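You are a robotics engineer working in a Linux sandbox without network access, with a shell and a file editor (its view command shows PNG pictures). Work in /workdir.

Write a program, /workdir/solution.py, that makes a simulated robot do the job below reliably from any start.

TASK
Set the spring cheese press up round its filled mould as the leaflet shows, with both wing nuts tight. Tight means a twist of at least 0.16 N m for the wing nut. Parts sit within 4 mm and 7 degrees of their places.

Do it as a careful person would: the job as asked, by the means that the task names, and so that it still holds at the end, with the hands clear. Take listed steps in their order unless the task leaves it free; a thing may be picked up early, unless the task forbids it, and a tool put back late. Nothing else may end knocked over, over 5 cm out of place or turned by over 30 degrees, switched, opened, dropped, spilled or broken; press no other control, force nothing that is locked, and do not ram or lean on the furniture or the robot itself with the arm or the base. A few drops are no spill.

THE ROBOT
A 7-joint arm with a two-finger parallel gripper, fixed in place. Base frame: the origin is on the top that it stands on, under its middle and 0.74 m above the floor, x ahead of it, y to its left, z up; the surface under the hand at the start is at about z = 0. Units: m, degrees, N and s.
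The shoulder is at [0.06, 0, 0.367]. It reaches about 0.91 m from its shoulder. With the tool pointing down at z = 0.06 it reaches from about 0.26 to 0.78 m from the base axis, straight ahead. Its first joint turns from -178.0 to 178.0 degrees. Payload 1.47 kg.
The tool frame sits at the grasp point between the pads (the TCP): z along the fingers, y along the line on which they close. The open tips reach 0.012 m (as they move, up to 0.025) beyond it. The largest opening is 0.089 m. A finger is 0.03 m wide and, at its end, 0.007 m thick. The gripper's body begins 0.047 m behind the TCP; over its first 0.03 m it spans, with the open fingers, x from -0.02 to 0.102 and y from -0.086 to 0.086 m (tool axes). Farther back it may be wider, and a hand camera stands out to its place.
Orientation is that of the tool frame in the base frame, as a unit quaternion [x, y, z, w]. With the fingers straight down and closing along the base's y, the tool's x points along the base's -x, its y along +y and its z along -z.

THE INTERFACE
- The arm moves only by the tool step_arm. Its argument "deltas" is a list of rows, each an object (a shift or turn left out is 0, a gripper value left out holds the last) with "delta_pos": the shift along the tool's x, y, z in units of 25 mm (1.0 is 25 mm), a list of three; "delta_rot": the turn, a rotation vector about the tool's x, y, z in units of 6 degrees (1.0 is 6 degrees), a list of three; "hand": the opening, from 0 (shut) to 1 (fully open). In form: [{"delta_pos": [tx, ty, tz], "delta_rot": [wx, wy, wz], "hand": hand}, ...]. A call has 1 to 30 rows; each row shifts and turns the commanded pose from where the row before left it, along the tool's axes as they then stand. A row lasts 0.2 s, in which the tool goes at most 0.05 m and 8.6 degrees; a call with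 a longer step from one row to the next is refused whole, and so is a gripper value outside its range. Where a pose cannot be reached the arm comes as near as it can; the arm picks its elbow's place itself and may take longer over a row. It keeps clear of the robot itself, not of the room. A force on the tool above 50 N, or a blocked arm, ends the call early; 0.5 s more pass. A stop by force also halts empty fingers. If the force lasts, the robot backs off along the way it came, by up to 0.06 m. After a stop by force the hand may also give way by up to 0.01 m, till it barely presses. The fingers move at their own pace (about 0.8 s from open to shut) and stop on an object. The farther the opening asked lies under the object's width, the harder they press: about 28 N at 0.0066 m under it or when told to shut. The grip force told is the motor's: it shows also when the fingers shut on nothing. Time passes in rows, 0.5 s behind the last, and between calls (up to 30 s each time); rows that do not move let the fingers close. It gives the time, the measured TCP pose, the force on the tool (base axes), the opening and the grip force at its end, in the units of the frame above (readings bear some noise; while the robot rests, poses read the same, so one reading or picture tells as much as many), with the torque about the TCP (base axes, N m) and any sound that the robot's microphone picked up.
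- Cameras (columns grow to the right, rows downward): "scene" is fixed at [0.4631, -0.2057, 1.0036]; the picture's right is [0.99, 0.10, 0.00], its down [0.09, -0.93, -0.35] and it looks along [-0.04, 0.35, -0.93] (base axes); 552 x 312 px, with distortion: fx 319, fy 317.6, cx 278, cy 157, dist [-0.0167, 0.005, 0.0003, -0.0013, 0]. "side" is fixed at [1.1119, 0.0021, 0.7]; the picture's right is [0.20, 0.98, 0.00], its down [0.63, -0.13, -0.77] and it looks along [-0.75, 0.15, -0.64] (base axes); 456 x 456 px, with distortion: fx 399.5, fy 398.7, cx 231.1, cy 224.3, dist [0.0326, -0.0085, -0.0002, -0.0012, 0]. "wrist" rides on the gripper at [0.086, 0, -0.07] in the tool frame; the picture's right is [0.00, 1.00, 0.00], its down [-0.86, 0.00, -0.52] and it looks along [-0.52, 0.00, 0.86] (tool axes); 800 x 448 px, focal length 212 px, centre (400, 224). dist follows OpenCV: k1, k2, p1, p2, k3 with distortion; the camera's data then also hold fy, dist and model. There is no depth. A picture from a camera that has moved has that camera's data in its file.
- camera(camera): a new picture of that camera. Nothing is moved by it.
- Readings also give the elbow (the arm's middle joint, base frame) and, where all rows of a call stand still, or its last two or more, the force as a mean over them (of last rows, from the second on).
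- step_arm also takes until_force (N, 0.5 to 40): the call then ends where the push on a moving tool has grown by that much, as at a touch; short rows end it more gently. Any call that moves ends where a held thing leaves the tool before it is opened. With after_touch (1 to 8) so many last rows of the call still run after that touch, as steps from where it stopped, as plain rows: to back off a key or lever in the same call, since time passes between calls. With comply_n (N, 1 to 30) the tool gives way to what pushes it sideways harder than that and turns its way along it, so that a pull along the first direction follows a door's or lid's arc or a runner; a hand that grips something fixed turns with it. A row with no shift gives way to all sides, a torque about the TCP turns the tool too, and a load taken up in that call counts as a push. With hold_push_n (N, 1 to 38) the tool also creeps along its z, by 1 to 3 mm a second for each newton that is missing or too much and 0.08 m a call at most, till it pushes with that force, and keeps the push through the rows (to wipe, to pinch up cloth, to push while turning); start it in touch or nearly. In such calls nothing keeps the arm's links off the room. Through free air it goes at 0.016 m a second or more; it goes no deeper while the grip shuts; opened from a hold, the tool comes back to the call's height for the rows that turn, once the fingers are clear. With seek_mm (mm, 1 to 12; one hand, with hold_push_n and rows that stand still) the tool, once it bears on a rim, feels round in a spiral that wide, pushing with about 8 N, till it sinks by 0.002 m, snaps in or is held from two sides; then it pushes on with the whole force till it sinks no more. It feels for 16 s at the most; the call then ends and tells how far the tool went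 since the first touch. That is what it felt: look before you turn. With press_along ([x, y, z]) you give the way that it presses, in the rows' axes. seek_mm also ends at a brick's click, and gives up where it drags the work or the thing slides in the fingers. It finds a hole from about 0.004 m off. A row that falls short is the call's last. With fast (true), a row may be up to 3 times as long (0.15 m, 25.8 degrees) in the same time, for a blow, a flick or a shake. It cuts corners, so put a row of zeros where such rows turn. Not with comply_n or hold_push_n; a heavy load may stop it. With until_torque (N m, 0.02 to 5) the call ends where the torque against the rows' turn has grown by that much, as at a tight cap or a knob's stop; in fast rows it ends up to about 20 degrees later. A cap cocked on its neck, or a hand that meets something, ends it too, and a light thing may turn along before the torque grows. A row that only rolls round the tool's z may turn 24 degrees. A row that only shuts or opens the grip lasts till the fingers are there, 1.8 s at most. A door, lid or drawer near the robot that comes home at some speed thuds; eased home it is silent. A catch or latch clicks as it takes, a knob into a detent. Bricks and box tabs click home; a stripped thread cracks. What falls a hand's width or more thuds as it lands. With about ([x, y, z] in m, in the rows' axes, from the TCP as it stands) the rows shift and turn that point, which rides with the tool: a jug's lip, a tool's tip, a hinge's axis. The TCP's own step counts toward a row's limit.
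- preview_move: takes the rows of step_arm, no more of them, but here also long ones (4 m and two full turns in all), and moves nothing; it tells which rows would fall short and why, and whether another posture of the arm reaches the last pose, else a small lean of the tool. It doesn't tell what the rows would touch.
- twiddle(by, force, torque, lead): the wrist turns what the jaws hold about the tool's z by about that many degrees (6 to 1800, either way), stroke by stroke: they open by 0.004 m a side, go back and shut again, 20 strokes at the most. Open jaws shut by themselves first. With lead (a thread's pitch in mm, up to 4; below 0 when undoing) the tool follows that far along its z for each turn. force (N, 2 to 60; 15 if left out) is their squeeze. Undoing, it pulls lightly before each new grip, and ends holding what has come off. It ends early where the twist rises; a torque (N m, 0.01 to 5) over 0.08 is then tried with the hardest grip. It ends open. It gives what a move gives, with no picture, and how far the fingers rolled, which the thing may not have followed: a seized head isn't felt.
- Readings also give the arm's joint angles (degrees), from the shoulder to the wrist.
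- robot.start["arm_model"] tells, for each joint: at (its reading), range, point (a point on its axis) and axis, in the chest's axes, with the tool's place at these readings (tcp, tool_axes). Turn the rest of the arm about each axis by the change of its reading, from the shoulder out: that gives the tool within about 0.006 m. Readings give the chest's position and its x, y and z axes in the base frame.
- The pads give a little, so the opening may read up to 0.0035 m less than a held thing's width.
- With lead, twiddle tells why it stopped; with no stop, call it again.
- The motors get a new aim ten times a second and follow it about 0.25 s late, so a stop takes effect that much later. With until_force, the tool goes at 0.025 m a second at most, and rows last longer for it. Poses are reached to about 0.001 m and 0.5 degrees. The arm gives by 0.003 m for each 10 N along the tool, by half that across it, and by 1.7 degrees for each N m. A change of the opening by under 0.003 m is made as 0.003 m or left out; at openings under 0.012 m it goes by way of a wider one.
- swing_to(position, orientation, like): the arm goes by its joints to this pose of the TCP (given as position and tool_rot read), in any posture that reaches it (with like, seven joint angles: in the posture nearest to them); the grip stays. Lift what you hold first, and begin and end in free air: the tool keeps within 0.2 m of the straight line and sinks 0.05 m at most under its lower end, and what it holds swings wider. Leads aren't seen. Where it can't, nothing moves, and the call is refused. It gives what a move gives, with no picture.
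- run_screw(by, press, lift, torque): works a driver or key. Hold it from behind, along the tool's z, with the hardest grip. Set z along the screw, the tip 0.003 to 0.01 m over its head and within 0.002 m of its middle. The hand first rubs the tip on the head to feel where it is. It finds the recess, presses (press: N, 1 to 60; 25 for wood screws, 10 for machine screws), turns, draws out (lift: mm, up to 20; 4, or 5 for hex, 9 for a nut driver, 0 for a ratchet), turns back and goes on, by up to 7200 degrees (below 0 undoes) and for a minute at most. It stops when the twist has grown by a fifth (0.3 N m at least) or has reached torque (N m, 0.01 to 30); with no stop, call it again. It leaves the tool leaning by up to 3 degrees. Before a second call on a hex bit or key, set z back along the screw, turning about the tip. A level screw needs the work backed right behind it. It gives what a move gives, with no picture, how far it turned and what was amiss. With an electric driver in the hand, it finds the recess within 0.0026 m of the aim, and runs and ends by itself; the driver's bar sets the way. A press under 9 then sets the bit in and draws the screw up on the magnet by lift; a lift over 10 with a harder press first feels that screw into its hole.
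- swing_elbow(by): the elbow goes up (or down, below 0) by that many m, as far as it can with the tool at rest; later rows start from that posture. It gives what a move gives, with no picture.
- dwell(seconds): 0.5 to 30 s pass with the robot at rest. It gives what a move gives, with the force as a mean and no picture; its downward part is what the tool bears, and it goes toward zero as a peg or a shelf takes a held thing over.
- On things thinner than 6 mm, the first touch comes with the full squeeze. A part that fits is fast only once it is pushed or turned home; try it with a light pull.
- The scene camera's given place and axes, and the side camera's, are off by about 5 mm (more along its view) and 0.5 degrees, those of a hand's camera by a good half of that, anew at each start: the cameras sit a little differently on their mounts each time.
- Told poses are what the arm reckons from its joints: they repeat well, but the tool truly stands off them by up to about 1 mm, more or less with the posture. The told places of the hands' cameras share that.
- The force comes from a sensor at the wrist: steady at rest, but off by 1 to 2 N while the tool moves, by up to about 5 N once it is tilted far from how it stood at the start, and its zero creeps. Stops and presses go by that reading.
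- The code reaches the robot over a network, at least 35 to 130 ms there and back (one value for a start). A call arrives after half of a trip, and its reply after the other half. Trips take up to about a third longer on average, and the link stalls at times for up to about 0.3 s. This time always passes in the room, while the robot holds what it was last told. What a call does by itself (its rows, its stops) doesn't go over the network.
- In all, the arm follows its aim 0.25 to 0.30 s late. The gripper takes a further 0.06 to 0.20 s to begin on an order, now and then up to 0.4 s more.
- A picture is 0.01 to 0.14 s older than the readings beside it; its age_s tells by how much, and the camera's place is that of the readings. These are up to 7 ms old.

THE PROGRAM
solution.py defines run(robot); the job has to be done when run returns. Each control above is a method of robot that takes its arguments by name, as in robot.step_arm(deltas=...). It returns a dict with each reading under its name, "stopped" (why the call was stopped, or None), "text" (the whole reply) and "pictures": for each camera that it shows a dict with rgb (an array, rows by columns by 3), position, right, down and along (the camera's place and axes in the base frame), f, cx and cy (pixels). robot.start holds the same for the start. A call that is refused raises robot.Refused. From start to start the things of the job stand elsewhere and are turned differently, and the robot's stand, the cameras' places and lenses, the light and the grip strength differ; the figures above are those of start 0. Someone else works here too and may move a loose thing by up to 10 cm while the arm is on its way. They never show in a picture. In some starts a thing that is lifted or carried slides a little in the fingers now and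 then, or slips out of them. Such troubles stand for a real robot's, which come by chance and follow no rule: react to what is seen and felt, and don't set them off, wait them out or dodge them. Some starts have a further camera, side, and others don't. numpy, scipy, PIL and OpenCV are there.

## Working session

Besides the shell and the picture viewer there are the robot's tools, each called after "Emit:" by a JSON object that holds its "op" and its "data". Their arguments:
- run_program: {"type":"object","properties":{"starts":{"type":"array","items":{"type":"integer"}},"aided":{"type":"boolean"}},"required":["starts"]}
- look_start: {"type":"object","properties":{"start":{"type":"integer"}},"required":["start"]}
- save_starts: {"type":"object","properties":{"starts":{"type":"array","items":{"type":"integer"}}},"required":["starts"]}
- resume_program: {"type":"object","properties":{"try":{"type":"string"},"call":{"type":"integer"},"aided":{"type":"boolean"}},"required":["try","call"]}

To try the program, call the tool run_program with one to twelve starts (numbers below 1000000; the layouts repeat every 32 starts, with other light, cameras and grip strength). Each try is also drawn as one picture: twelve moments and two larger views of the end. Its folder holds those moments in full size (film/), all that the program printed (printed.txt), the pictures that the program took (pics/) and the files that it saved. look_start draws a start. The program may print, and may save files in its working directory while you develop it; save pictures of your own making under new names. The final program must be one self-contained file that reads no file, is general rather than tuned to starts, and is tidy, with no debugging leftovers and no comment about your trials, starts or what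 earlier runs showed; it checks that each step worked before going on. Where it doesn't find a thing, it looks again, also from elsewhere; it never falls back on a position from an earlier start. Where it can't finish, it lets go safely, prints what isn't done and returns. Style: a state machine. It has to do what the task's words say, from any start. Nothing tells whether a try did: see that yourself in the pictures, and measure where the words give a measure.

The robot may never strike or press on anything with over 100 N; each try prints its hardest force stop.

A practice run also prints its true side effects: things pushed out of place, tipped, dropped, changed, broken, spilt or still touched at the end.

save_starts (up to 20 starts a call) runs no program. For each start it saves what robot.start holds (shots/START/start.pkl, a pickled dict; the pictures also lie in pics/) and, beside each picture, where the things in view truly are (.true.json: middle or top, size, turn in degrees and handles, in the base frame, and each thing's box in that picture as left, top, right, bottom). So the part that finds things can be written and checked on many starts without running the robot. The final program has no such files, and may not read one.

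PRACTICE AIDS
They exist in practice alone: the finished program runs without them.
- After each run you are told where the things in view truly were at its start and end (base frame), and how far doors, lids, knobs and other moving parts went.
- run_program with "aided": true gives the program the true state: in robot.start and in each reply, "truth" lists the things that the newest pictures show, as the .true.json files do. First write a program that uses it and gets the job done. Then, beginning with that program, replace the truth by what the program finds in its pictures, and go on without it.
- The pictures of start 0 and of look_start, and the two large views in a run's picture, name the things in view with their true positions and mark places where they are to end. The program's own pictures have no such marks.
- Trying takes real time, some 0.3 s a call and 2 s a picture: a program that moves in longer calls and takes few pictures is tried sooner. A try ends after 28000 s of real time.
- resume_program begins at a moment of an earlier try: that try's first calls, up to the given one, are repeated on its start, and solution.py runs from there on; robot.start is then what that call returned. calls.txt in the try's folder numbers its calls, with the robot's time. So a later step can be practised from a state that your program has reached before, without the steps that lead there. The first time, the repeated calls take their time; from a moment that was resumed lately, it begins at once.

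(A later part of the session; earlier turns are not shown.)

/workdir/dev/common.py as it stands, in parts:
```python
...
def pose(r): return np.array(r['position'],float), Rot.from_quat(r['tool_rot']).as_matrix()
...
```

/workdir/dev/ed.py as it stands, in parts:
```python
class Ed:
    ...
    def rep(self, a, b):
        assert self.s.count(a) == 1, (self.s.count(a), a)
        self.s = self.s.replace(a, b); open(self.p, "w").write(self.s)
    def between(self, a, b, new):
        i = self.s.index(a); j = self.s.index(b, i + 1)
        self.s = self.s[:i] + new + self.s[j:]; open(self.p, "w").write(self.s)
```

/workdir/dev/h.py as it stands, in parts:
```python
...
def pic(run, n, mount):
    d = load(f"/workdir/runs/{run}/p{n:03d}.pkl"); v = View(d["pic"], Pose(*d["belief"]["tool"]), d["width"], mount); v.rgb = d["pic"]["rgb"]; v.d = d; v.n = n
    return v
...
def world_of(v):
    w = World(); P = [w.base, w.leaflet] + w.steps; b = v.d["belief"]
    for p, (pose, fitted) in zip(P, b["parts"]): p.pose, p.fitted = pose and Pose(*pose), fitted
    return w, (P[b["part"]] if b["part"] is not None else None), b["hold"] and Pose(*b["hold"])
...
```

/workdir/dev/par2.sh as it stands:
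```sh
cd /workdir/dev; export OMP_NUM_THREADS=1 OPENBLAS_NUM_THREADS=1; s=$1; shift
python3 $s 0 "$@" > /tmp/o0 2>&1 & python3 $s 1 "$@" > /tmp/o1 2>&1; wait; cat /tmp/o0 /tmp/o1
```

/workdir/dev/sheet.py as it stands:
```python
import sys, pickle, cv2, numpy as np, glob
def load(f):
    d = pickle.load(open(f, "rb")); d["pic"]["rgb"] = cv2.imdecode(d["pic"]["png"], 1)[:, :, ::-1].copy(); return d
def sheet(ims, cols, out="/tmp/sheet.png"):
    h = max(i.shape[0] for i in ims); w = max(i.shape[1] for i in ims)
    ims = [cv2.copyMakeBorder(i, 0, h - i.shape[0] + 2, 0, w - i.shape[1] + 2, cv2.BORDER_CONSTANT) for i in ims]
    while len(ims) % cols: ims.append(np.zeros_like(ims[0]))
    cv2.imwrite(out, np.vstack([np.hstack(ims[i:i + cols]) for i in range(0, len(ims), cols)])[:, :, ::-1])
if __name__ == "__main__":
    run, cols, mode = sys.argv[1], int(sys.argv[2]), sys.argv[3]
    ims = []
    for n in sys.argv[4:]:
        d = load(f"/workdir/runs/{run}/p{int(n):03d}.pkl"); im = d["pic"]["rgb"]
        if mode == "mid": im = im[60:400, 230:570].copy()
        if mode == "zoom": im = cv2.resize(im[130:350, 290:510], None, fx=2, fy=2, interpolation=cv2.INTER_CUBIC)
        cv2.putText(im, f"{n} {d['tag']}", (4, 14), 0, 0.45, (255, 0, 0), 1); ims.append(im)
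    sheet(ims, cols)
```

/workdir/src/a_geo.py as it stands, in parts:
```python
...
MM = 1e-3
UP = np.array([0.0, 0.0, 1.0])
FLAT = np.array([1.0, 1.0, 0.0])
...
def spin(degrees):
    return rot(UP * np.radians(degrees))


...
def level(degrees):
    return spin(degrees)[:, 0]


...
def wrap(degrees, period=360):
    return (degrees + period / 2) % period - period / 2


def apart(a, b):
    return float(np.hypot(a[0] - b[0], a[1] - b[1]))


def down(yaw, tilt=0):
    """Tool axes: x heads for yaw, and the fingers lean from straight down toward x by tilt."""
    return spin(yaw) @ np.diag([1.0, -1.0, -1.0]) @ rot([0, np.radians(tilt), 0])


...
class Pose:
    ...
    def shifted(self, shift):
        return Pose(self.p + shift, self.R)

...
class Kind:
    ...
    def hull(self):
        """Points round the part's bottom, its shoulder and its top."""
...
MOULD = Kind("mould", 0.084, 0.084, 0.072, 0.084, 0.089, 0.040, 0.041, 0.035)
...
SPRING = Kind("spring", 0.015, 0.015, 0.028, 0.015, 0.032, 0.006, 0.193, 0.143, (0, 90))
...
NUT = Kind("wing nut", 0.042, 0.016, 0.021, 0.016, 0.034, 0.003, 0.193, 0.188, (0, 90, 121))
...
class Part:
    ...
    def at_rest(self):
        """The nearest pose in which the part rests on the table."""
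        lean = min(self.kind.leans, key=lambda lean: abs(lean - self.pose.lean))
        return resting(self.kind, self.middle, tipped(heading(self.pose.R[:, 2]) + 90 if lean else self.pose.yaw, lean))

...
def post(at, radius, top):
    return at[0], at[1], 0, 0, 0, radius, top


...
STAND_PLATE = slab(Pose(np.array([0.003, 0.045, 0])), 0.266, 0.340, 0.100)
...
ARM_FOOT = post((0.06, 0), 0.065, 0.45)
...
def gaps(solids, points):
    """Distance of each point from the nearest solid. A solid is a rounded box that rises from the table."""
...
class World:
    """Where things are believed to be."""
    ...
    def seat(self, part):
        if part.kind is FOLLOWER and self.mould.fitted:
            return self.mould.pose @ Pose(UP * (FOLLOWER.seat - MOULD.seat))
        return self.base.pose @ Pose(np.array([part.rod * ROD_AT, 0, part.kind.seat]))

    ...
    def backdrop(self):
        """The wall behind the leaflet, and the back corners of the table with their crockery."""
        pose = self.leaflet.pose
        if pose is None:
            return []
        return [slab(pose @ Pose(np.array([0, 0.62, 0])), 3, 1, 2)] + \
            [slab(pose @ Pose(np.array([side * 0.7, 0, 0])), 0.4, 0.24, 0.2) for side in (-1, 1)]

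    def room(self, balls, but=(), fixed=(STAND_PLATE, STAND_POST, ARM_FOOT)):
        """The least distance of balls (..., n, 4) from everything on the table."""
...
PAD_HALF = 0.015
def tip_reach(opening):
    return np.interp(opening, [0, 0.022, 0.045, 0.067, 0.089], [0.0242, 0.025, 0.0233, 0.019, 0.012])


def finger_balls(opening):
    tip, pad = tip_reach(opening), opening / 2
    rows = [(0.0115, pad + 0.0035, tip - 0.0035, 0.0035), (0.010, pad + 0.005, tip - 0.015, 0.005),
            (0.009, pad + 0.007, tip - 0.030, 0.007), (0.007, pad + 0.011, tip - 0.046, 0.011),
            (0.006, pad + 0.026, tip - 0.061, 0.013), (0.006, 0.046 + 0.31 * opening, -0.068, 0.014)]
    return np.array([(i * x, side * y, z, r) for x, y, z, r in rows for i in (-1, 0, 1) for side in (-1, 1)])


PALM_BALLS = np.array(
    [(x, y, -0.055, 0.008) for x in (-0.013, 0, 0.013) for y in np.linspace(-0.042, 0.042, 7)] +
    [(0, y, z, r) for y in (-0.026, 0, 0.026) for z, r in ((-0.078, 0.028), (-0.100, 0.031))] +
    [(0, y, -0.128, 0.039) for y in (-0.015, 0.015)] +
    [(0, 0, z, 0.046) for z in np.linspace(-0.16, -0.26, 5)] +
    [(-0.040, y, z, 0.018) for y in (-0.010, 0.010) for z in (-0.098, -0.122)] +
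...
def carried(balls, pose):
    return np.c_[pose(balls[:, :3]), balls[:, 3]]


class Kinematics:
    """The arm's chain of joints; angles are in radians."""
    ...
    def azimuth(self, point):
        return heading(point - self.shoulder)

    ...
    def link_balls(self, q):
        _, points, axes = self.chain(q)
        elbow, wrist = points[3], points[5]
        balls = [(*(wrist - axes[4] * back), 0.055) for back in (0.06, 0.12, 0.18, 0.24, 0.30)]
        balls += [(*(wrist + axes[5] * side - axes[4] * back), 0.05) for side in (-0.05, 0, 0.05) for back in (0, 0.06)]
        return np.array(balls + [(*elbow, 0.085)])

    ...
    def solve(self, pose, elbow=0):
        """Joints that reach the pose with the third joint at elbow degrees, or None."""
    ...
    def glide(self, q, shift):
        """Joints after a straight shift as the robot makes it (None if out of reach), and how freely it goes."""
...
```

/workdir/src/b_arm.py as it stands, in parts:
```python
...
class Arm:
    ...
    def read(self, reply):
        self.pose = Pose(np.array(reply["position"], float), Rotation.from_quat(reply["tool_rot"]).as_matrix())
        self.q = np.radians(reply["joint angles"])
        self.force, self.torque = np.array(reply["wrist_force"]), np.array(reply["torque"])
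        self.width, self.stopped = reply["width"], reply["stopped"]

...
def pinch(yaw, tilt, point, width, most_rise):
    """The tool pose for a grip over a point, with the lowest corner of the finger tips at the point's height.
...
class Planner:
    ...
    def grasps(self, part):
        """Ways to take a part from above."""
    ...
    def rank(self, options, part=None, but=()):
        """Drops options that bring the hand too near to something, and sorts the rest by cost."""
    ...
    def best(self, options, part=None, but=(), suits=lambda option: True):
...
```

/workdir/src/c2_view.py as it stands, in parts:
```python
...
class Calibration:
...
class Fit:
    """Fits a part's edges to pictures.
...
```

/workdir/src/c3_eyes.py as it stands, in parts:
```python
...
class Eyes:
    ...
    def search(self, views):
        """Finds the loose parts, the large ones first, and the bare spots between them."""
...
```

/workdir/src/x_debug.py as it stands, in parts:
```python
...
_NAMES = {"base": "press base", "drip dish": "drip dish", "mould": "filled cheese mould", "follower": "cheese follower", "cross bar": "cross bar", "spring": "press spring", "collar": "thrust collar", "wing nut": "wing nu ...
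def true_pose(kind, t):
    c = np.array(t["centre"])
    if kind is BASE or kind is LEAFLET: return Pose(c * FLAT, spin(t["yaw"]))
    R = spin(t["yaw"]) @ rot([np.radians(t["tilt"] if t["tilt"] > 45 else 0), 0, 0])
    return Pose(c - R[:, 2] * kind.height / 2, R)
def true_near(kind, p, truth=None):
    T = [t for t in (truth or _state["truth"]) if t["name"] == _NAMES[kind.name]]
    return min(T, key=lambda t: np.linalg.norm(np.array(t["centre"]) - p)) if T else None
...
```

```bash
cd /workdir; cat dev/layouts.py; cat > dev/mc2.py <<'EOF'
import sys; half = int(sys.argv[1]); N = int(sys.argv[2]) if len(sys.argv) > 2 else 6
exec(open("/workdir/dev/h.py").read())
import collections
def layout(s):
    st = pickle.load(open(f"/workdir/shots/{s}/start.pkl", "rb")); T = []
    for n in [s] + list(range(160 + s, 219, 32)):
        for f in glob.glob(f"/workdir/shots/{n}/pics/*.true.json"):
            j = json.load(open(f))
            for t in (j if isinstance(j, list) else j.get("things", j.get("truth"))):
                if not any(o["name"] == t["name"] and apart(o["centre"], t["centre"]) < 0.01 for o in T): T.append(t)
    w = World(); used = []
    for p in [w.base, w.leaflet] + w.steps:
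        for t in T:
            if t["name"] == _NAMES[p.kind.name] and t not in used:
                used.append(t); p.pose = true_pose(p.kind, t)
                if p.kind is NUT and t["tilt"] > 45: p.pose = p.at_rest()
                break
    return st, w, T
FOOT = post((0, 0), 0.11, 0.07)
if __name__ == "__main__":
  rng = np.random.default_rng(1 + half); res = collections.Counter(); t0 = time.time()
  for s in range(half, 32, 2):
    st, w, T = layout(s); kin = Kinematics(st); pl = Planner(kin, w)
    for i, part in enumerate(w.steps):
        if part.pose is None: print(s, "no", part.kind.name); continue
        home = part.pose
        for k in range(N if i < 4 else N // 2):
            for _ in range(50):
                part.pose = home.shifted(level(rng.uniform(0, 360)) * rng.uniform(0.055, 0.1))
                pts = part.pose(part.kind.hull()); pts = np.c_[pts, np.zeros(len(pts))]
                if w.room(pts, [part], fixed=(STAND_PLATE, ARM_FOOT) if part.kind is MOULD else (FOOT,)) > 0.004: break
            ok = pl.best(pl.grasps(part), part) is not None
            res[part.kind.name, ok] += 1
            if gaps([STAND_PLATE], part.middle * FLAT) < 0.01: res[part.kind.name, "under"] += 1
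            if not ok: print(s, part.kind.name, part.pose.p.round(3)[:2], "r", round(apart(part.pose.p, kin.shoulder), 3), "az", round(kin.azimuth(part.pose.p)), "room", round(w.room(pts, [part], fixed=[(9,9,0,0,0,0,0)]), 3), "plate", round(gaps([STAND_PLATE], pts[:, :3]).min(), 3), "options", len(pl.rank(pl.grasps(part), part)))
        part.pose = w.seat(part); part.fitted = True
  print(sorted(res.items(), key=str), round(time.time() - t0))
EOF
bash dev/par2.sh mc2.py 12
```

```text
import sys, pickle, json, glob; sys.path.insert(0, "/workdir")
from solution import *
import solution as S
def layout(s):
    st = pickle.load(open(f"/workdir/shots/{s}/start.pkl", "rb")); T = []
    def add(ts):
        for t in ts:
            if not any(o["name"] == t["name"] and (apart(o["centre"], t["centre"]) < 0.01 or t["name"] == "cheese press leaflet") for o in T): T.append(t)
    for f in glob.glob(f"/workdir/shots/{s}/pics/*.true.json"):
        j = json.load(open(f)); add(j if isinstance(j, list) else j.get("things", j))
    for f in glob.glob(f"/workdir/runs/0*_start{s}/p00[1-6].pkl"):
        add([t for t in pickle.load(open(f, "rb")).get("truth", []) if t["name"] == "cheese press leaflet"])
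    w = World()
    for kind in (BASE, LEAFLET, DISH, MOULD, FOLLOWER, BAR, SPRING, COLLAR, NUT):
        for p, t in zip([p for p in [w.base, w.leaflet] + w.steps if p.kind is kind], [t for t in T if t["name"] == S._NAMES[kind.name]]): p.pose = true_pose(kind, t)
    return st, w, T
Still running in the background as job /tmp/bash_jobs.1000/ea52407adb13 (pid 15653).
```

```bash
cd /workdir; python3 - <<'EOF'
import cv2, glob, json, numpy as np
ims=[]
for n in (330,350,352,360,380,382,390,411,413,421,440,442,453,470,473,484,504,506,519,539,542):
    im=cv2.imread(f'runs/051_start2051/pics/{n:03d}_wrist.png')[130:330,300:500].copy()
    d=json.load(open(f'runs/051_start2051/pics/{n:03d}_wrist.json'))
    cv2.putText(im,f"{n} z{d['position'][2]:.2f}",(4,16),0,0.5,(0,0,255),1); ims.append(im)
cv2.imwrite('/tmp/sheet.png',np.vstack([np.hstack(ims[i:i+7]) for i in range(0,21,7)]))
EOF
```

```text
(no output)
```

View /tmp/sheet.png

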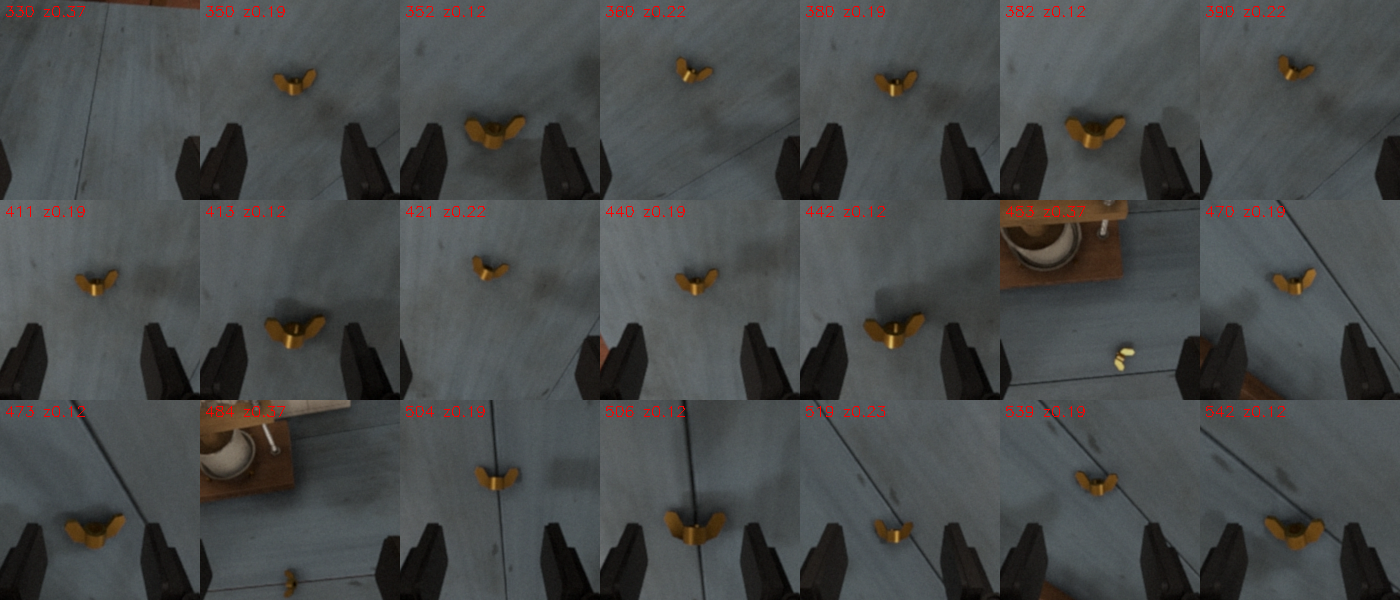

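```bash
cd /workdir; cat > dev/nuts.py <<'EOF'
import sys, re, glob
rows = []
for run in sorted(sum((glob.glob(f"/workdir/runs/{p}*") for p in sys.argv[1:]), [])):
    try: L = open(run + "/log.txt").read()
    except FileNotFoundError: continue
    B = L.split("STATE ")
    for i, b in enumerate(B):
        if not b.startswith("pick wing nut"): continue
        fits = re.findall(r"PIC (\d+) \n  FIT wing nut q ([\d.]+) err \[([^\]]*)\] yaw (\S+) lean (\d+)/(\d+)", b)
        jaws = re.findall(r"set_jaws .* w ([\d.]+)", b)
        if len(fits) < 2 or len(jaws) < 2 or int(fits[1][5]) < 45 or abs(float(jaws[0]) - 0.054) > 0.0025: continue
        nxt = B[i + 1]; out = "miss" if "missed" in b else "slip-pick" if "SETBACK" in b else nxt.split()[0]
        if out == "stand_up":
            f = re.search(r"FIT wing nut q ([\d.]+) err \[([^\]]*)\] yaw (\S+) lean (\d+)/(\d+)", nxt)
            out = "left" if "left the tool" in nxt and not f else "slipped" if not f else ("up" if f[5] == "0" else "lying" + f[5]) + ("-lost" if "SETBACK" in nxt else "")
        rows.append((run[-14:].split("/")[-1], int(fits[1][0]), float(fits[0][3]), float(fits[1][3]), fits[1][2], int(fits[1][5]), float(jaws[1]), out))
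if __name__ == "__main__":
    import collections, numpy as np
    print(len(rows), collections.Counter(r[-1] for r in rows))
    for lo, hi in ((0, 2), (2, 4), (4, 7), (7, 30)): print(lo, hi, collections.Counter(r[-1] for r in rows if lo <= abs(r[3]) < hi))
    for r in rows:
        if r[-1] != "up": print(*r)
    print(np.percentile([r[6] for r in rows if r[-1] == "up"], [0, 10, 50, 90, 100]))
EOF
python3 dev/nuts.py 033 034 037 038 039 041 042 047 052; cat /tmp/bash_jobs.1000/ea52407adb13/rc 2>/dev/null
```

```text
215 Counter({'up': 185, 'left': 8, 'up-lost': 7, 'lying90': 5, 'relocate': 4, 'miss': 3, 'lying90-lost': 2, 'lying121-lost': 1})
0 2 Counter({'up': 154, 'lying90': 5, 'relocate': 4, 'left': 3, 'up-lost': 1})
2 4 Counter({'up': 4, 'up-lost': 1})
4 7 Counter({'up': 23, 'left': 4, 'up-lost': 4, 'lying90-lost': 2, 'lying121-lost': 1})
7 30 Counter({'up': 4, 'miss': 3, 'left': 1, 'up-lost': 1})
033_start219 71 -3.9 -5.2  0.3  0.4 -0.  90 0.0413 left
033_start230 88 -4.7 -6.3 -0.5  0.6 -0.  90 0.0408 up-lost
034_start234 76 -0.7 0.4 -0.1 -0.2  0.6 121 0.0421 lying90
038_start291 80 -5.0 -5.0  0.  -1.3 -0.1 90 0.0411 left
038_start291 88 0.5 -0.0  1.  -1.1  0.6 121 0.042 lying90
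038_start292 60 0.7 1.0  1.4 -0.4 -0.  90 0.0416 relocate
038_start299 63 6.0 7.8 -1.1 -0.4 -0.  90 0.03 miss
038_start299 71 -2.8 -1.7 -0.6  0.1 -0.  90 0.0412 up-lost
039_start301 52 0.5 0.4 -0.2 -0.5  0.1 90 0.0421 left
039_start304 60 -0.3 0.9 0.2 0.3 0.1 90 0.0416 left
039_start310 55 6.3 9.2  0.3 -0.3 -0.1 90 0.0304 miss
041_start323 63 -0.3 -1.0 -0.7 -0.   0.6 121 0.0419 lying90
041_start325 55 -7.2 -5.3  0.1 -0.3 -0.  90 0.0413 lying90-lost
041_start325 72 -3.6 -3.9 -0.4  0.1 -0.1 90 0.0413 up-lost
041_start326 82 7.1 4.2 -1.5  0.7 -0.1 90 0.0413 lying121-lost
041_start326 91 -0.3 -0.2 -0.5  0.8  0.6 121 0.042 lying90
041_start331 73 0.5 -0.0 0.2 0.2 0.1 90 0.0416 left
042_start339 68 -0.2 -0.6 -0.5  0.1  0.  90 0.0422 relocate
042_start339 71 4.3 5.9  0.3 -0.2 -0.1 90 0.0408 left
042_start339 79 -1.5 -0.0 -0.7 -0.1  0.6 121 0.0422 lying90
042_start339 82 -3.4 -5.2 -0.1 -0.3 -0.  90 0.0411 lying90-lost
042_start342 63 8.3 12.3  1.1  0.4 -0.1 90 0.0304 miss
042_start342 71 -5.8 -7.9 -0.5 -0.2 -0.  90 0.0407 left
042_start342 79 5.5 5.3  0.2  0.1 -0.  90 0.0412 up-lost
047_start345 63 6.5 6.5  0.2  0.2 -0.  90 0.0409 up-lost
047_start349 64 6.5 7.5 -0.1 -1.1 -0.1 90 0.0412 up-lost
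047_start355 60 -0.4 -0.2  0.1 -0.7  0.  90 0.0416 relocate
047_start355 63 -4.8 -6.3 -0.1 -0.4 -0.1 90 0.0412 left
052_start2051 68 -0.1 -0.1 -0.3 -1.6 -0.1 90 0.0415 relocate
052_start2051 72 -7.2 -6.4 -0.1  0.5 -0.1 90 0.0412 up-lost
[0.0405 0.0412 0.0416 0.0417 0.0421]
```

```bash
cd /workdir; cat > dev/b26.py <<'EOF'
import sys; half = int(sys.argv[1]); sys.argv[1:] = "038 039".split()
exec(open("/workdir/dev/h.py").read())
import nuts
for r in nuts.rows[half::2]:
    run = r[0]
    if r[5] != 90 or not os.path.exists(f"/workdir/dev/cal_{run}.pkl"): continue
    c = pickle.load(open(f"/workdir/dev/cal_{run}.pkl", "rb")); cal = Calibration(Pose(*c[:2]), *c[2:]) if isinstance(c, (tuple, list)) else c
    v = pic(run, r[1], cal); w, part, _ = world_of(v)
    t = true_near(NUT, part.middle, v.d["truth"]); true = true_pose(NUT, t); prior = part.at_rest(); out = []
    for roll in (-17, -8, 0, 8, 17):
        frame = Pose(prior(UP * NUT.height / 2), spin(prior.yaw)); l = np.degrees(0.3 * MM / 0.06)
        f = Fit(NUT, prior @ Pose(np.zeros(3), spin(roll)), frame, (5 * MM, 5 * MM, 0.3 * MM, l, l, 10), [v], []).solve(2000)
        out.append((f.quality, roll, wrap(f.pose.yaw - true.yaw, 180)))
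    q, roll, e = max(out)
    print(run, r[1], r[3], r[-1], "| best roll", roll, f"q {q:.2f} yaw {e:.1f} |", " ".join(f"{o[0]:.2f}" for o in out))
EOF
grep -n "cal_" dev/b2[345].py | head -3; cat /tmp/bash_jobs.1000/ea52407adb13/rc
```

```text
dev/b23.py:4:def cal_of(run):
dev/b23.py:5:    f = f"/workdir/dev/cal_{run}.pkl"
dev/b23.py:15:            cal = cal or cal_of(run); v = pic(run, int(l.split()[1]), cal); w, part, _ = world_of(v); e = Eyes(None, w); kind = part.kind
0
```

```bash
cd /workdir; tail -n +18 /tmp/bash_jobs.1000/ea52407adb13/stdout | cut -c1-420 | awk 'NR%2==0 || /True/' | head -70; sed -n 4,9p dev/b23.py
```

```text
6 follower [ 0.85 -0.38] r 0.875 az -26 room 0.112 plate 0.719 options 512
6 follower [ 0.91 -0.35] r 0.915 az -22 room 0.091 plate 0.764 options 416
6 follower [ 0.86 -0.38] r 0.885 az -26 room 0.105 plate 0.728 options 502
6 follower [ 0.83 -0.4 ] r 0.862 az -27 room 0.107 plate 0.703 options 530
6 follower [ 0.89 -0.34] r 0.895 az -23 room 0.106 plate 0.744 options 442
8 drip dish [0.11 0.15] r 0.16 az 72 room 0.082 plate -0.075 options 0
10 spring [0.38 0.31] r 0.446 az 45 room 0.007 plate 0.253 options 0
12 mould [0.28 0.83] r 0.86 az 75 room 0.059 plate 0.591 options 273
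18 spring [0.58 0.16] r 0.543 az 17 room 0.006 plate 0.435 options 0
18 spring [0.58 0.07] r 0.522 az 8 room 0.005 plate 0.434 options 0
22 wing nut [ 0.32 -0.8 ] r 0.838 az -72 room 0.126 plate 0.676 options 86
22 wing nut [ 0.33 -0.81] r 0.85 az -72 room 0.117 plate 0.689 options 80
24 collar [0.53 0.28] r 0.546 az 31 room 0.009 plate 0.385 options 0
28 follower [0.87 0.32] r 0.865 az 21 room 0.074 plate 0.699 options 481
28 follower [0.85 0.41] r 0.887 az 27 room 0.029 plate 0.701 options 285
[(('collar', False), 2), (('collar', True), 190), (('cross bar', 'under'), 1), (('cross bar', True), 192), (('drip dish', 'under'), 17), (('drip dish', False), 3), (('drip dish', True), 189), (('follower', False), 15), (('follower', True), 177), (('mould', False), 2), (('mould', True), 190), (('spring', False), 6), (('spring', True), 186), (('wing nut', False), 4), (('wing nut', True), 188)] 613
1 follower [ 0.38 -0.78] r 0.848 az -68 room 0.068 plate 0.666 options 476
1 spring [ 0.3  -0.56] r 0.608 az -66 room 0.008 plate 0.457 options 0
3 collar [0.53 0.29] r 0.553 az 31 room 0.007 plate 0.392 options 0
5 wing nut [ 0.84 -0.25] r 0.821 az -18 room 0.13 plate 0.689 options 84
7 spring [0.64 0.39] r 0.699 az 34 room 0.006 plate 0.525 options 0
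7 collar [0.58 0.17] r 0.551 az 18 room 0.011 plate 0.437 options 10
11 wing nut [ 0.77 -0.33] r 0.785 az -25 room 0.114 plate 0.66 options 76
15 drip dish [0.11 0.15] r 0.163 az 71 room 0.127 plate -0.071 options 0
17 cross bar [0.51 0.2 ] r 0.494 az 24 room 0.013 plate 0.269 options 0
19 follower [0.38 0.79] r 0.854 az 68 room 0.039 plate 0.588 options 361
23 collar [0.64 0.35] r 0.681 az 31 room 0.014 plate 0.513 options 3
25 drip dish [0.1  0.19] r 0.192 az 80 room 0.096 plate -0.067 options 0
25 drip dish [0.11 0.18] r 0.189 az 74 room 0.1 plate -0.059 options 0
27 collar [ 0.34 -0.81] r 0.862 az -71 room 0.193 plate 0.708 options 528
31 follower [0.15 0.1 ] r 0.138 az 50 room 0.133 plate -0.025 options 0
[(('collar', False), 4), (('collar', True), 188), (('cross bar', False), 2), (('cross bar', True), 190), (('drip dish', 'under'), 18), (('drip dish', False), 5), (('drip dish', True), 187), (('follower', 'under'), 1), (('follower', False), 8), (('follower', True), 184), (('mould', True), 192), (('spring', False), 7), (('spring', True), 185), (('wing nut', False), 5), (('wing nut', True), 187)] 642
def cal_of(run):
    f = f"/workdir/dev/cal_{run}.pkl"
    if not os.path.exists(f):
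        m = Calibration(); V = [pic(run, n, m) for n in range(5, 11)]; learn_table_colour(V, m); learn_mount(V, m); pickle.dump((m.mount.p, m.mount.R, m.warmth, m.light, m.offset), open(f, "wb"))
    a = pickle.load(open(f, "rb")); return Calibration(Pose(a[0], a[1]), *a[2:])
if __name__ == "__main__":
```

```bash
cd /workdir; sed -i 's/c = pickle.load.*/cal = cal_of(run)/; s/^import nuts/import nuts; exec("".join(open("\/workdir\/dev\/b23.py").readlines()[3:8]))/' dev/b26.py; bash dev/par2.sh b26.py | awk '{k=($3>3||$3<-3)} k || NR%5==0' | cut -c1-130
```

```text
038_start292 52 0.3 up | best roll 0 q 0.59 yaw 0.3 | 0.43 0.54 0.59 0.51 0.43
038_start292 63 -5.7 up | best roll -17 q 0.56 yaw -0.5 | 0.56 0.52 0.43 0.35 0.32
038_start294 63 8.6 up | best roll 17 q 0.50 yaw -1.1 | 0.25 0.27 0.32 0.45 0.50
038_start296 68 -0.1 up | best roll 0 q 0.57 yaw -0.2 | 0.41 0.52 0.57 0.49 0.39
039_start301 52 0.4 left | best roll 0 q 0.54 yaw 0.4 | 0.35 0.45 0.54 0.48 0.39
039_start305 52 0.3 up | best roll 0 q 0.52 yaw 0.3 | 0.37 0.44 0.52 0.48 0.38
039_start310 55 9.2 miss | best roll 17 q 0.53 yaw 0.3 | 0.29 0.32 0.38 0.49 0.53
039_start310 71 0.8 up | best roll 0 q 0.51 yaw 0.8 | 0.37 0.47 0.51 0.47 0.39
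039_start315 71 -5.9 up | best roll -17 q 0.49 yaw -0.1 | 0.49 0.45 0.37 0.31 0.27
038_start290 66 -0.3 up | best roll 0 q 0.53 yaw -0.3 | 0.35 0.42 0.53 0.48 0.40
038_start291 80 -5.0 left | best roll -17 q 0.42 yaw 0.0 | 0.42 0.38 0.31 0.30 0.23
038_start291 91 3.7 up | best roll 17 q 0.45 yaw -0.0 | 0.29 0.31 0.34 0.44 0.45
038_start293 55 5.8 up | best roll 17 q 0.51 yaw 0.0 | 0.28 0.34 0.41 0.50 0.51
038_start294 52 0.2 up | best roll 0 q 0.57 yaw 0.2 | 0.39 0.46 0.57 0.46 0.36
038_start299 63 7.8 miss | best roll 17 q 0.47 yaw 0.2 | 0.30 0.35 0.39 0.44 0.47
039_start303 52 -0.5 up | best roll 0 q 0.56 yaw -0.5 | 0.42 0.51 0.56 0.50 0.39
039_start304 68 6.1 up | best roll 17 q 0.54 yaw 0.4 | 0.27 0.33 0.36 0.44 0.54
039_start307 63 5.6 up | best roll 17 q 0.60 yaw -0.0 | 0.30 0.35 0.40 0.50 0.60
039_start309 71 4.3 up | best roll 17 q 0.54 yaw -0.1 | 0.30 0.34 0.40 0.48 0.54
039_start310 63 -6.0 up | best roll -17 q 0.47 yaw -1.0 | 0.47 0.41 0.36 0.32 0.26
039_start317 56 6.4 up | best roll 17 q 0.47 yaw -0.6 | 0.26 0.31 0.35 0.46 0.47
```

```bash
cd /workdir; cat > dev/t15.py <<'EOF'
import sys; sys.argv[1:] = ["0"]; __name__ = "x"
exec(open("/workdir/dev/mc2.py").read())
st, w, T = layout(6); kin = Kinematics(st); pl = Planner(kin, w); part = w.steps[2]
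print(np.degrees(kin.limits).round().tolist(), kin.points.round(3).tolist())
part.pose = Pose(np.array([0.878, -0.318, 0]))
pl.TILTS = (38, 46, 55, 62, 68)
az = kin.azimuth(part.pose.p)
opts = [o for o in pl.grasps(part) if abs(wrap(o.pose.yaw - az)) < 9]
ranked = pl.rank(opts, part)
for o in opts:
    palms = carried(PALM_BALLS, o.pose); fingers = carried(finger_balls(o.opening), o.pose)
    d = np.linalg.norm(o.pose(-0.247 * UP) - kin.shoulder); q = kin.solve(o.pose)
    s = f"tilt {180 - o.pose.lean:.0f} yaw {wrap(o.pose.yaw - az):.0f} ranked {any(o is r for r in ranked)} palm/table {(palms[:, 2] - palms[:, 3]).min():.3f} palm room {w.room(palms):.3f} wrist {d:.3f}"
    if q is not None:
        above, fr = kin.glide(q, UP * o.rise); s += f" q {np.degrees(q).round()} freedom {fr:.3f} links {min((l[:, 2] - l[:, 3]).min() for l in [kin.link_balls(q)]):.3f}"
    print(s)
EOF
python3 dev/t15.py
```

```text
[[-175.0, 175.0], [-116.0, 118.0], [-175.0, 175.0], [-3.0, 181.0], [-175.0, 175.0], [-95.0, 178.0], [-175.0, 175.0]] [[0.06, 0.0, 0.367], [0.06, 0.0, 0.367], [0.026, 0.072, 0.649], [0.051, 0.029, 0.663], [0.222, -0.269, 0.587], [0.222, -0.269, 0.587], [0.259, -0.335, 0.49]]
tilt 38 yaw -9 ranked True palm/table 0.080 palm room 0.015 wrist 0.729
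tilt 38 yaw -9 ranked True palm/table 0.080 palm room 0.015 wrist 0.729
tilt 38 yaw 6 ranked True palm/table 0.080 palm room 0.030 wrist 0.728
tilt 38 yaw 6 ranked True palm/table 0.080 palm room 0.030 wrist 0.728
tilt 46 yaw -9 ranked True palm/table 0.072 palm room 0.012 wrist 0.706
tilt 46 yaw -9 ranked True palm/table 0.072 palm room 0.012 wrist 0.706
tilt 46 yaw 6 ranked True palm/table 0.072 palm room 0.021 wrist 0.705
tilt 46 yaw 6 ranked True palm/table 0.072 palm room 0.021 wrist 0.705
tilt 55 yaw -9 ranked True palm/table 0.056 palm room 0.008 wrist 0.687
tilt 55 yaw -9 ranked True palm/table 0.056 palm room 0.008 wrist 0.687
tilt 55 yaw 6 ranked True palm/table 0.056 palm room 0.019 wrist 0.685
tilt 55 yaw 6 ranked True palm/table 0.056 palm room 0.019 wrist 0.685
tilt 62 yaw -9 ranked False palm/table 0.041 palm room 0.003 wrist 0.678
tilt 62 yaw -9 ranked False palm/table 0.041 palm room 0.003 wrist 0.678
tilt 62 yaw 6 ranked True palm/table 0.041 palm room 0.017 wrist 0.676
tilt 62 yaw 6 ranked True palm/table 0.041 palm room 0.017 wrist 0.676
tilt 68 yaw -9 ranked False palm/table 0.029 palm room -0.002 wrist 0.674
tilt 68 yaw -9 ranked False palm/table 0.029 palm room -0.002 wrist 0.674
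tilt 68 yaw 6 ranked True palm/table 0.029 palm room 0.010 wrist 0.672
tilt 68 yaw 6 ranked True palm/table 0.029 palm room 0.010 wrist 0.672
```

```bash
cd /workdir; python3 - <<'EOF'
import cv2, glob, json, numpy as np
ims=[]
for n in (87,90,98):
    im=cv2.imread(f'runs/051_start2054/pics/{n:03d}_wrist.png')[:,200:600].copy()
    d=json.load(open(f'runs/051_start2054/pics/{n:03d}_wrist.json')); print(n,d['position'],d['along'],d['right'])
    cv2.putText(im,str(n),(4,16),0,0.6,(0,0,255),2); ims.append(im)
cv2.imwrite('/tmp/sheet.png',cv2.resize(np.hstack(ims),None,fx=0.8,fy=0.8))
EOF
sed -n '/STATE pick follower/,/STATE carry follower/p' runs/052_start2054/log.txt | cut -c1-170
cat > dev/moves.py <<'EOF'
import sys, re, glob, numpy as np
for run in sorted(glob.glob("/workdir/runs/0[345]*")):
    try: L = open(run + "/log.txt").read()
    except FileNotFoundError: continue
    for b in L.split("STATE "):
        if b.startswith("pick") and "SETBACK" in b:
            f = re.findall(r"FIT (.*?) q ([\d.]+) err \[([^\]]*)\]", b)
            if f and "not where" in b:
                e = np.array(f[-1][2].split(), float)
                if np.hypot(*e[:2]) > 20: print(f"{f[-1][0][:4]}:{len(f)}:{np.hypot(*e[:2]):.0f}", end=" ")
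            elif "missed" in b: print("MISS-" + b.split("\n")[0][5:9], end=" ")
EOF
python3 dev/moves.py
```

```text
87 [0.8375, -0.3316, 0.2593] [0.1005, -0.0639, -0.9929] [-0.4976, -0.8673, 0.0055]
90 [0.8388, -0.3315, 0.1914] [0.1022, -0.0639, -0.9927] [-0.4981, -0.8671, 0.0046]
98 [0.8397, -0.3326, 0.3698] [0.1025, -0.0644, -0.9927] [-0.4979, -0.8672, 0.0049]
STATE pick follower
  147.8 set_jaws p [ 0.4817 -0.2277  0.2789] e [0.6 0.3 0.2] [-0.   0.1 -0. ] F [ 0.5  0.2 -0.2] T [-0.03  0.08  0.02] w 0.052 [-28  10  -4 112   8  66  39]   
  150.9 swing p [ 0.8155 -0.3201  0.1522] e [-0.1 -0.2  0.1] [ 0.1  0.1 -0.2] F [ 0.  -0.5  0.5] T [0.07 0.03 0.05] w 0.052 [-24  65   1  60 -18  17  22]   
  PIC 21 
  FIT follower q 0.58 err [-0.6 -0.6  0.1] yaw 0.0 lean 0/0
  154.4 follow p [ 0.8175 -0.3194  0.0849] e [0.3 0.5 0.8] [ 0.1 -0.  -0.2] F [-0.2 -0.6  0.2] T [ 0.08 -0.02  0.07] w 0.052 [-23  76   0  53 -17  14  23]   [('until_forc
  PIC 22 
  FIT follower q 0.51 err [-0.3 -0.4  0.2] yaw 0.0 lean 0/0
  156.9 follow p [ 0.8176 -0.3196  0.0531] e [0.2 0.  1. ] [ 0.1 -0.  -0.2] F [ 0.1 -0.5  0.3] T [0.07 0.03 0.05] w 0.052 [-23  81  -1  47 -17  14  22]   [('until_force',
  158.1 set_jaws p [ 0.8176 -0.3194  0.0527] e [0.2 0.2 0.6] [ 0. -0. -0.] F [ 0.  -0.5  0.4] T [ 0.09 -0.01  0.08] w 0.0331 [-23  81   0  48 -17  14  22]   
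  159.3 follow p [ 0.8175 -0.3197  0.0772] e [ 0.1 -0.1  0.1] [ 0. -0. -0.] F [ 0.  -0.9 -0.3] T [0.12 0.02 0.07] w 0.0331 [-23  77   0  52 -17  14  22]   
STATE carry follower
wing:2:54 MISS-wing MISS-wing MISS-wing MISS-wing MISS-wing MISS-wing MISS-wing wing:2:103 drip:2:64 MISS-wing MISS-wing MISS-wing MISS-wing MISS-wing MISS-wing MISS-wing MISS-wing spri:2:74 MISS-foll coll:2:84 MISS-wing spri:2:88 drip:2:74 moul:2:77 cros:2:49 wing:2:81 moul:2:80 moul:2:51 MISS-spri coll:2:50 coll:2:62 coll:2:102 spri:2:38 MISS-wing drip:1:155 cros:2:73 MISS-wing coll:2:102 coll:2:84 moul:2:59 drip:2:60 MISS-wing wing:2:67 coll:2:50 spri:2:78 spri:2:90 drip:2:53 
```

View /tmp/sheet.png

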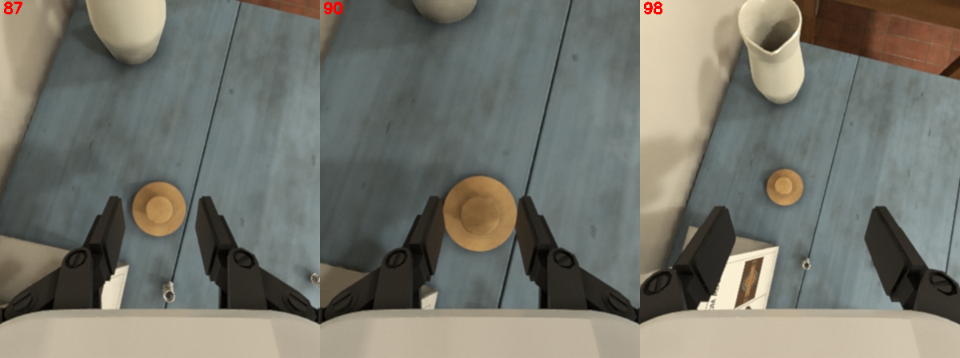

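```bash
cd /workdir; cat > /tmp/e.py <<'EOF'
import sys; sys.path.insert(0,'dev')
from ed import Ed
e=Ed('c2_view')
e.rep('''    """A fit that, in a single view of a spring, also tries where its wire ends."""
    fits = []
    for phase in range(0, 360, 45 if kind is SPRING and len(views) == 1 else 360):
''','''    """A fit that, in a single view, also tries where a spring's wire ends, and on which wing a lying nut rests."""
    phases, fits = (0,), []
    if len(views) == 1 and kind is SPRING:
        phases = range(0, 360, 45)
    if len(views) == 1 and kind is NUT and abs(prior.lean - 90) < 10:
        phases = (0, -WING_ROLL, WING_ROLL)
    for phase in phases:
''')
e=Ed('a_geo')
e.rep('''LEAFLET_RUN = 0.165
''','''WING_ROLL = 17            # degrees by which a lying nut can roll before a wing meets the table
LEAFLET_RUN = 0.165
''')
e.rep('''STAND_POST = post(''','''STAND_FOOT = post((0, 0), 0.11, 0.07)    # the plate juts out over it, and low parts can get under the plate
STAND_POST = post(''')
e=Ed('c3_eyes')
e.rep("solids = [STAND_PLATE] + self.world.backdrop()","solids = [STAND_FOOT] + self.world.backdrop()")
e=Ed('b_arm')
e.between('def pinch(','class Planner:','''def pinch(yaw, tilt, point, width, most_rise, inset=PAD_HALF):
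    """The tool pose for a grip over a point, with the lowest corner of the finger tips at the point's height.

    Tilted tips slope up from that corner. They pass over the point inset along, but no more than most_rise higher."""
    slope = np.sin(np.radians(abs(tilt)))
    inset = min(inset, most_rise / max(slope, 1e-6))
    R = down(yaw, tilt)
    tips = point + UP * inset * slope + R[:, 0] * np.sign(tilt) * (PAD_HALF - inset)
    return Pose(tips - R[:, 2] * tip_reach(width), R)


''')
EOF
python3 /tmp/e.py; cat dev/ed.py; sed -n '/^def pinch/,/TILTS/p' src/b_arm.py
```

```text
class Ed:
    def __init__(self, name): self.p = f"/workdir/src/{name}.py"; self.s = open(self.p).read()
    def rep(self, a, b):
        assert self.s.count(a) == 1, (self.s.count(a), a)
        self.s = self.s.replace(a, b); open(self.p, "w").write(self.s)
    def between(self, a, b, new):
        i = self.s.index(a); j = self.s.index(b, i + 1)
        self.s = self.s[:i] + new + self.s[j:]; open(self.p, "w").write(self.s)
def pinch(yaw, tilt, point, width, most_rise, inset=PAD_HALF):
    """The tool pose for a grip over a point, with the lowest corner of the finger tips at the point's height.

    Tilted tips slope up from that corner. They pass over the point inset along, but no more than most_rise higher."""
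    slope = np.sin(np.radians(abs(tilt)))
    inset = min(inset, most_rise / max(slope, 1e-6))
    R = down(yaw, tilt)
    tips = point + UP * inset * slope + R[:, 0] * np.sign(tilt) * (PAD_HALF - inset)
    return Pose(tips - R[:, 2] * tip_reach(width), R)


class Planner:
    TILTS = (0, -10, 10, -20, 20, -30, 30, 38, -40, 46, -50, 55)
```

```bash
cd /workdir; ls; cat build.sh; wc -l src/*; ls runs | tail -5
```

```text
__pycache__
build.sh
dev
pics
runs
shots
solution.py
src
start0
#!/bin/bash
cd /workdir
ALL="src/a_geo.py src/b_arm.py src/c1_shapes.py src/c2_view.py src/c3_eyes.py src/d_job.py"
case $1 in
 debug) cat $ALL src/x_debug.py > solution.py;;
 final) cat $ALL | grep -v '^ *trace(' > solution.py;;
esac
python3 -m py_compile solution.py
  397 src/a_geo.py
  263 src/b_arm.py
  164 src/c1_shapes.py
  230 src/c2_view.py
  277 src/c3_eyes.py
  447 src/d_job.py
   58 src/x_debug.py
 1836 total
051_start2058
051_start2059
052_start2051
052_start2054
052_start2058
```

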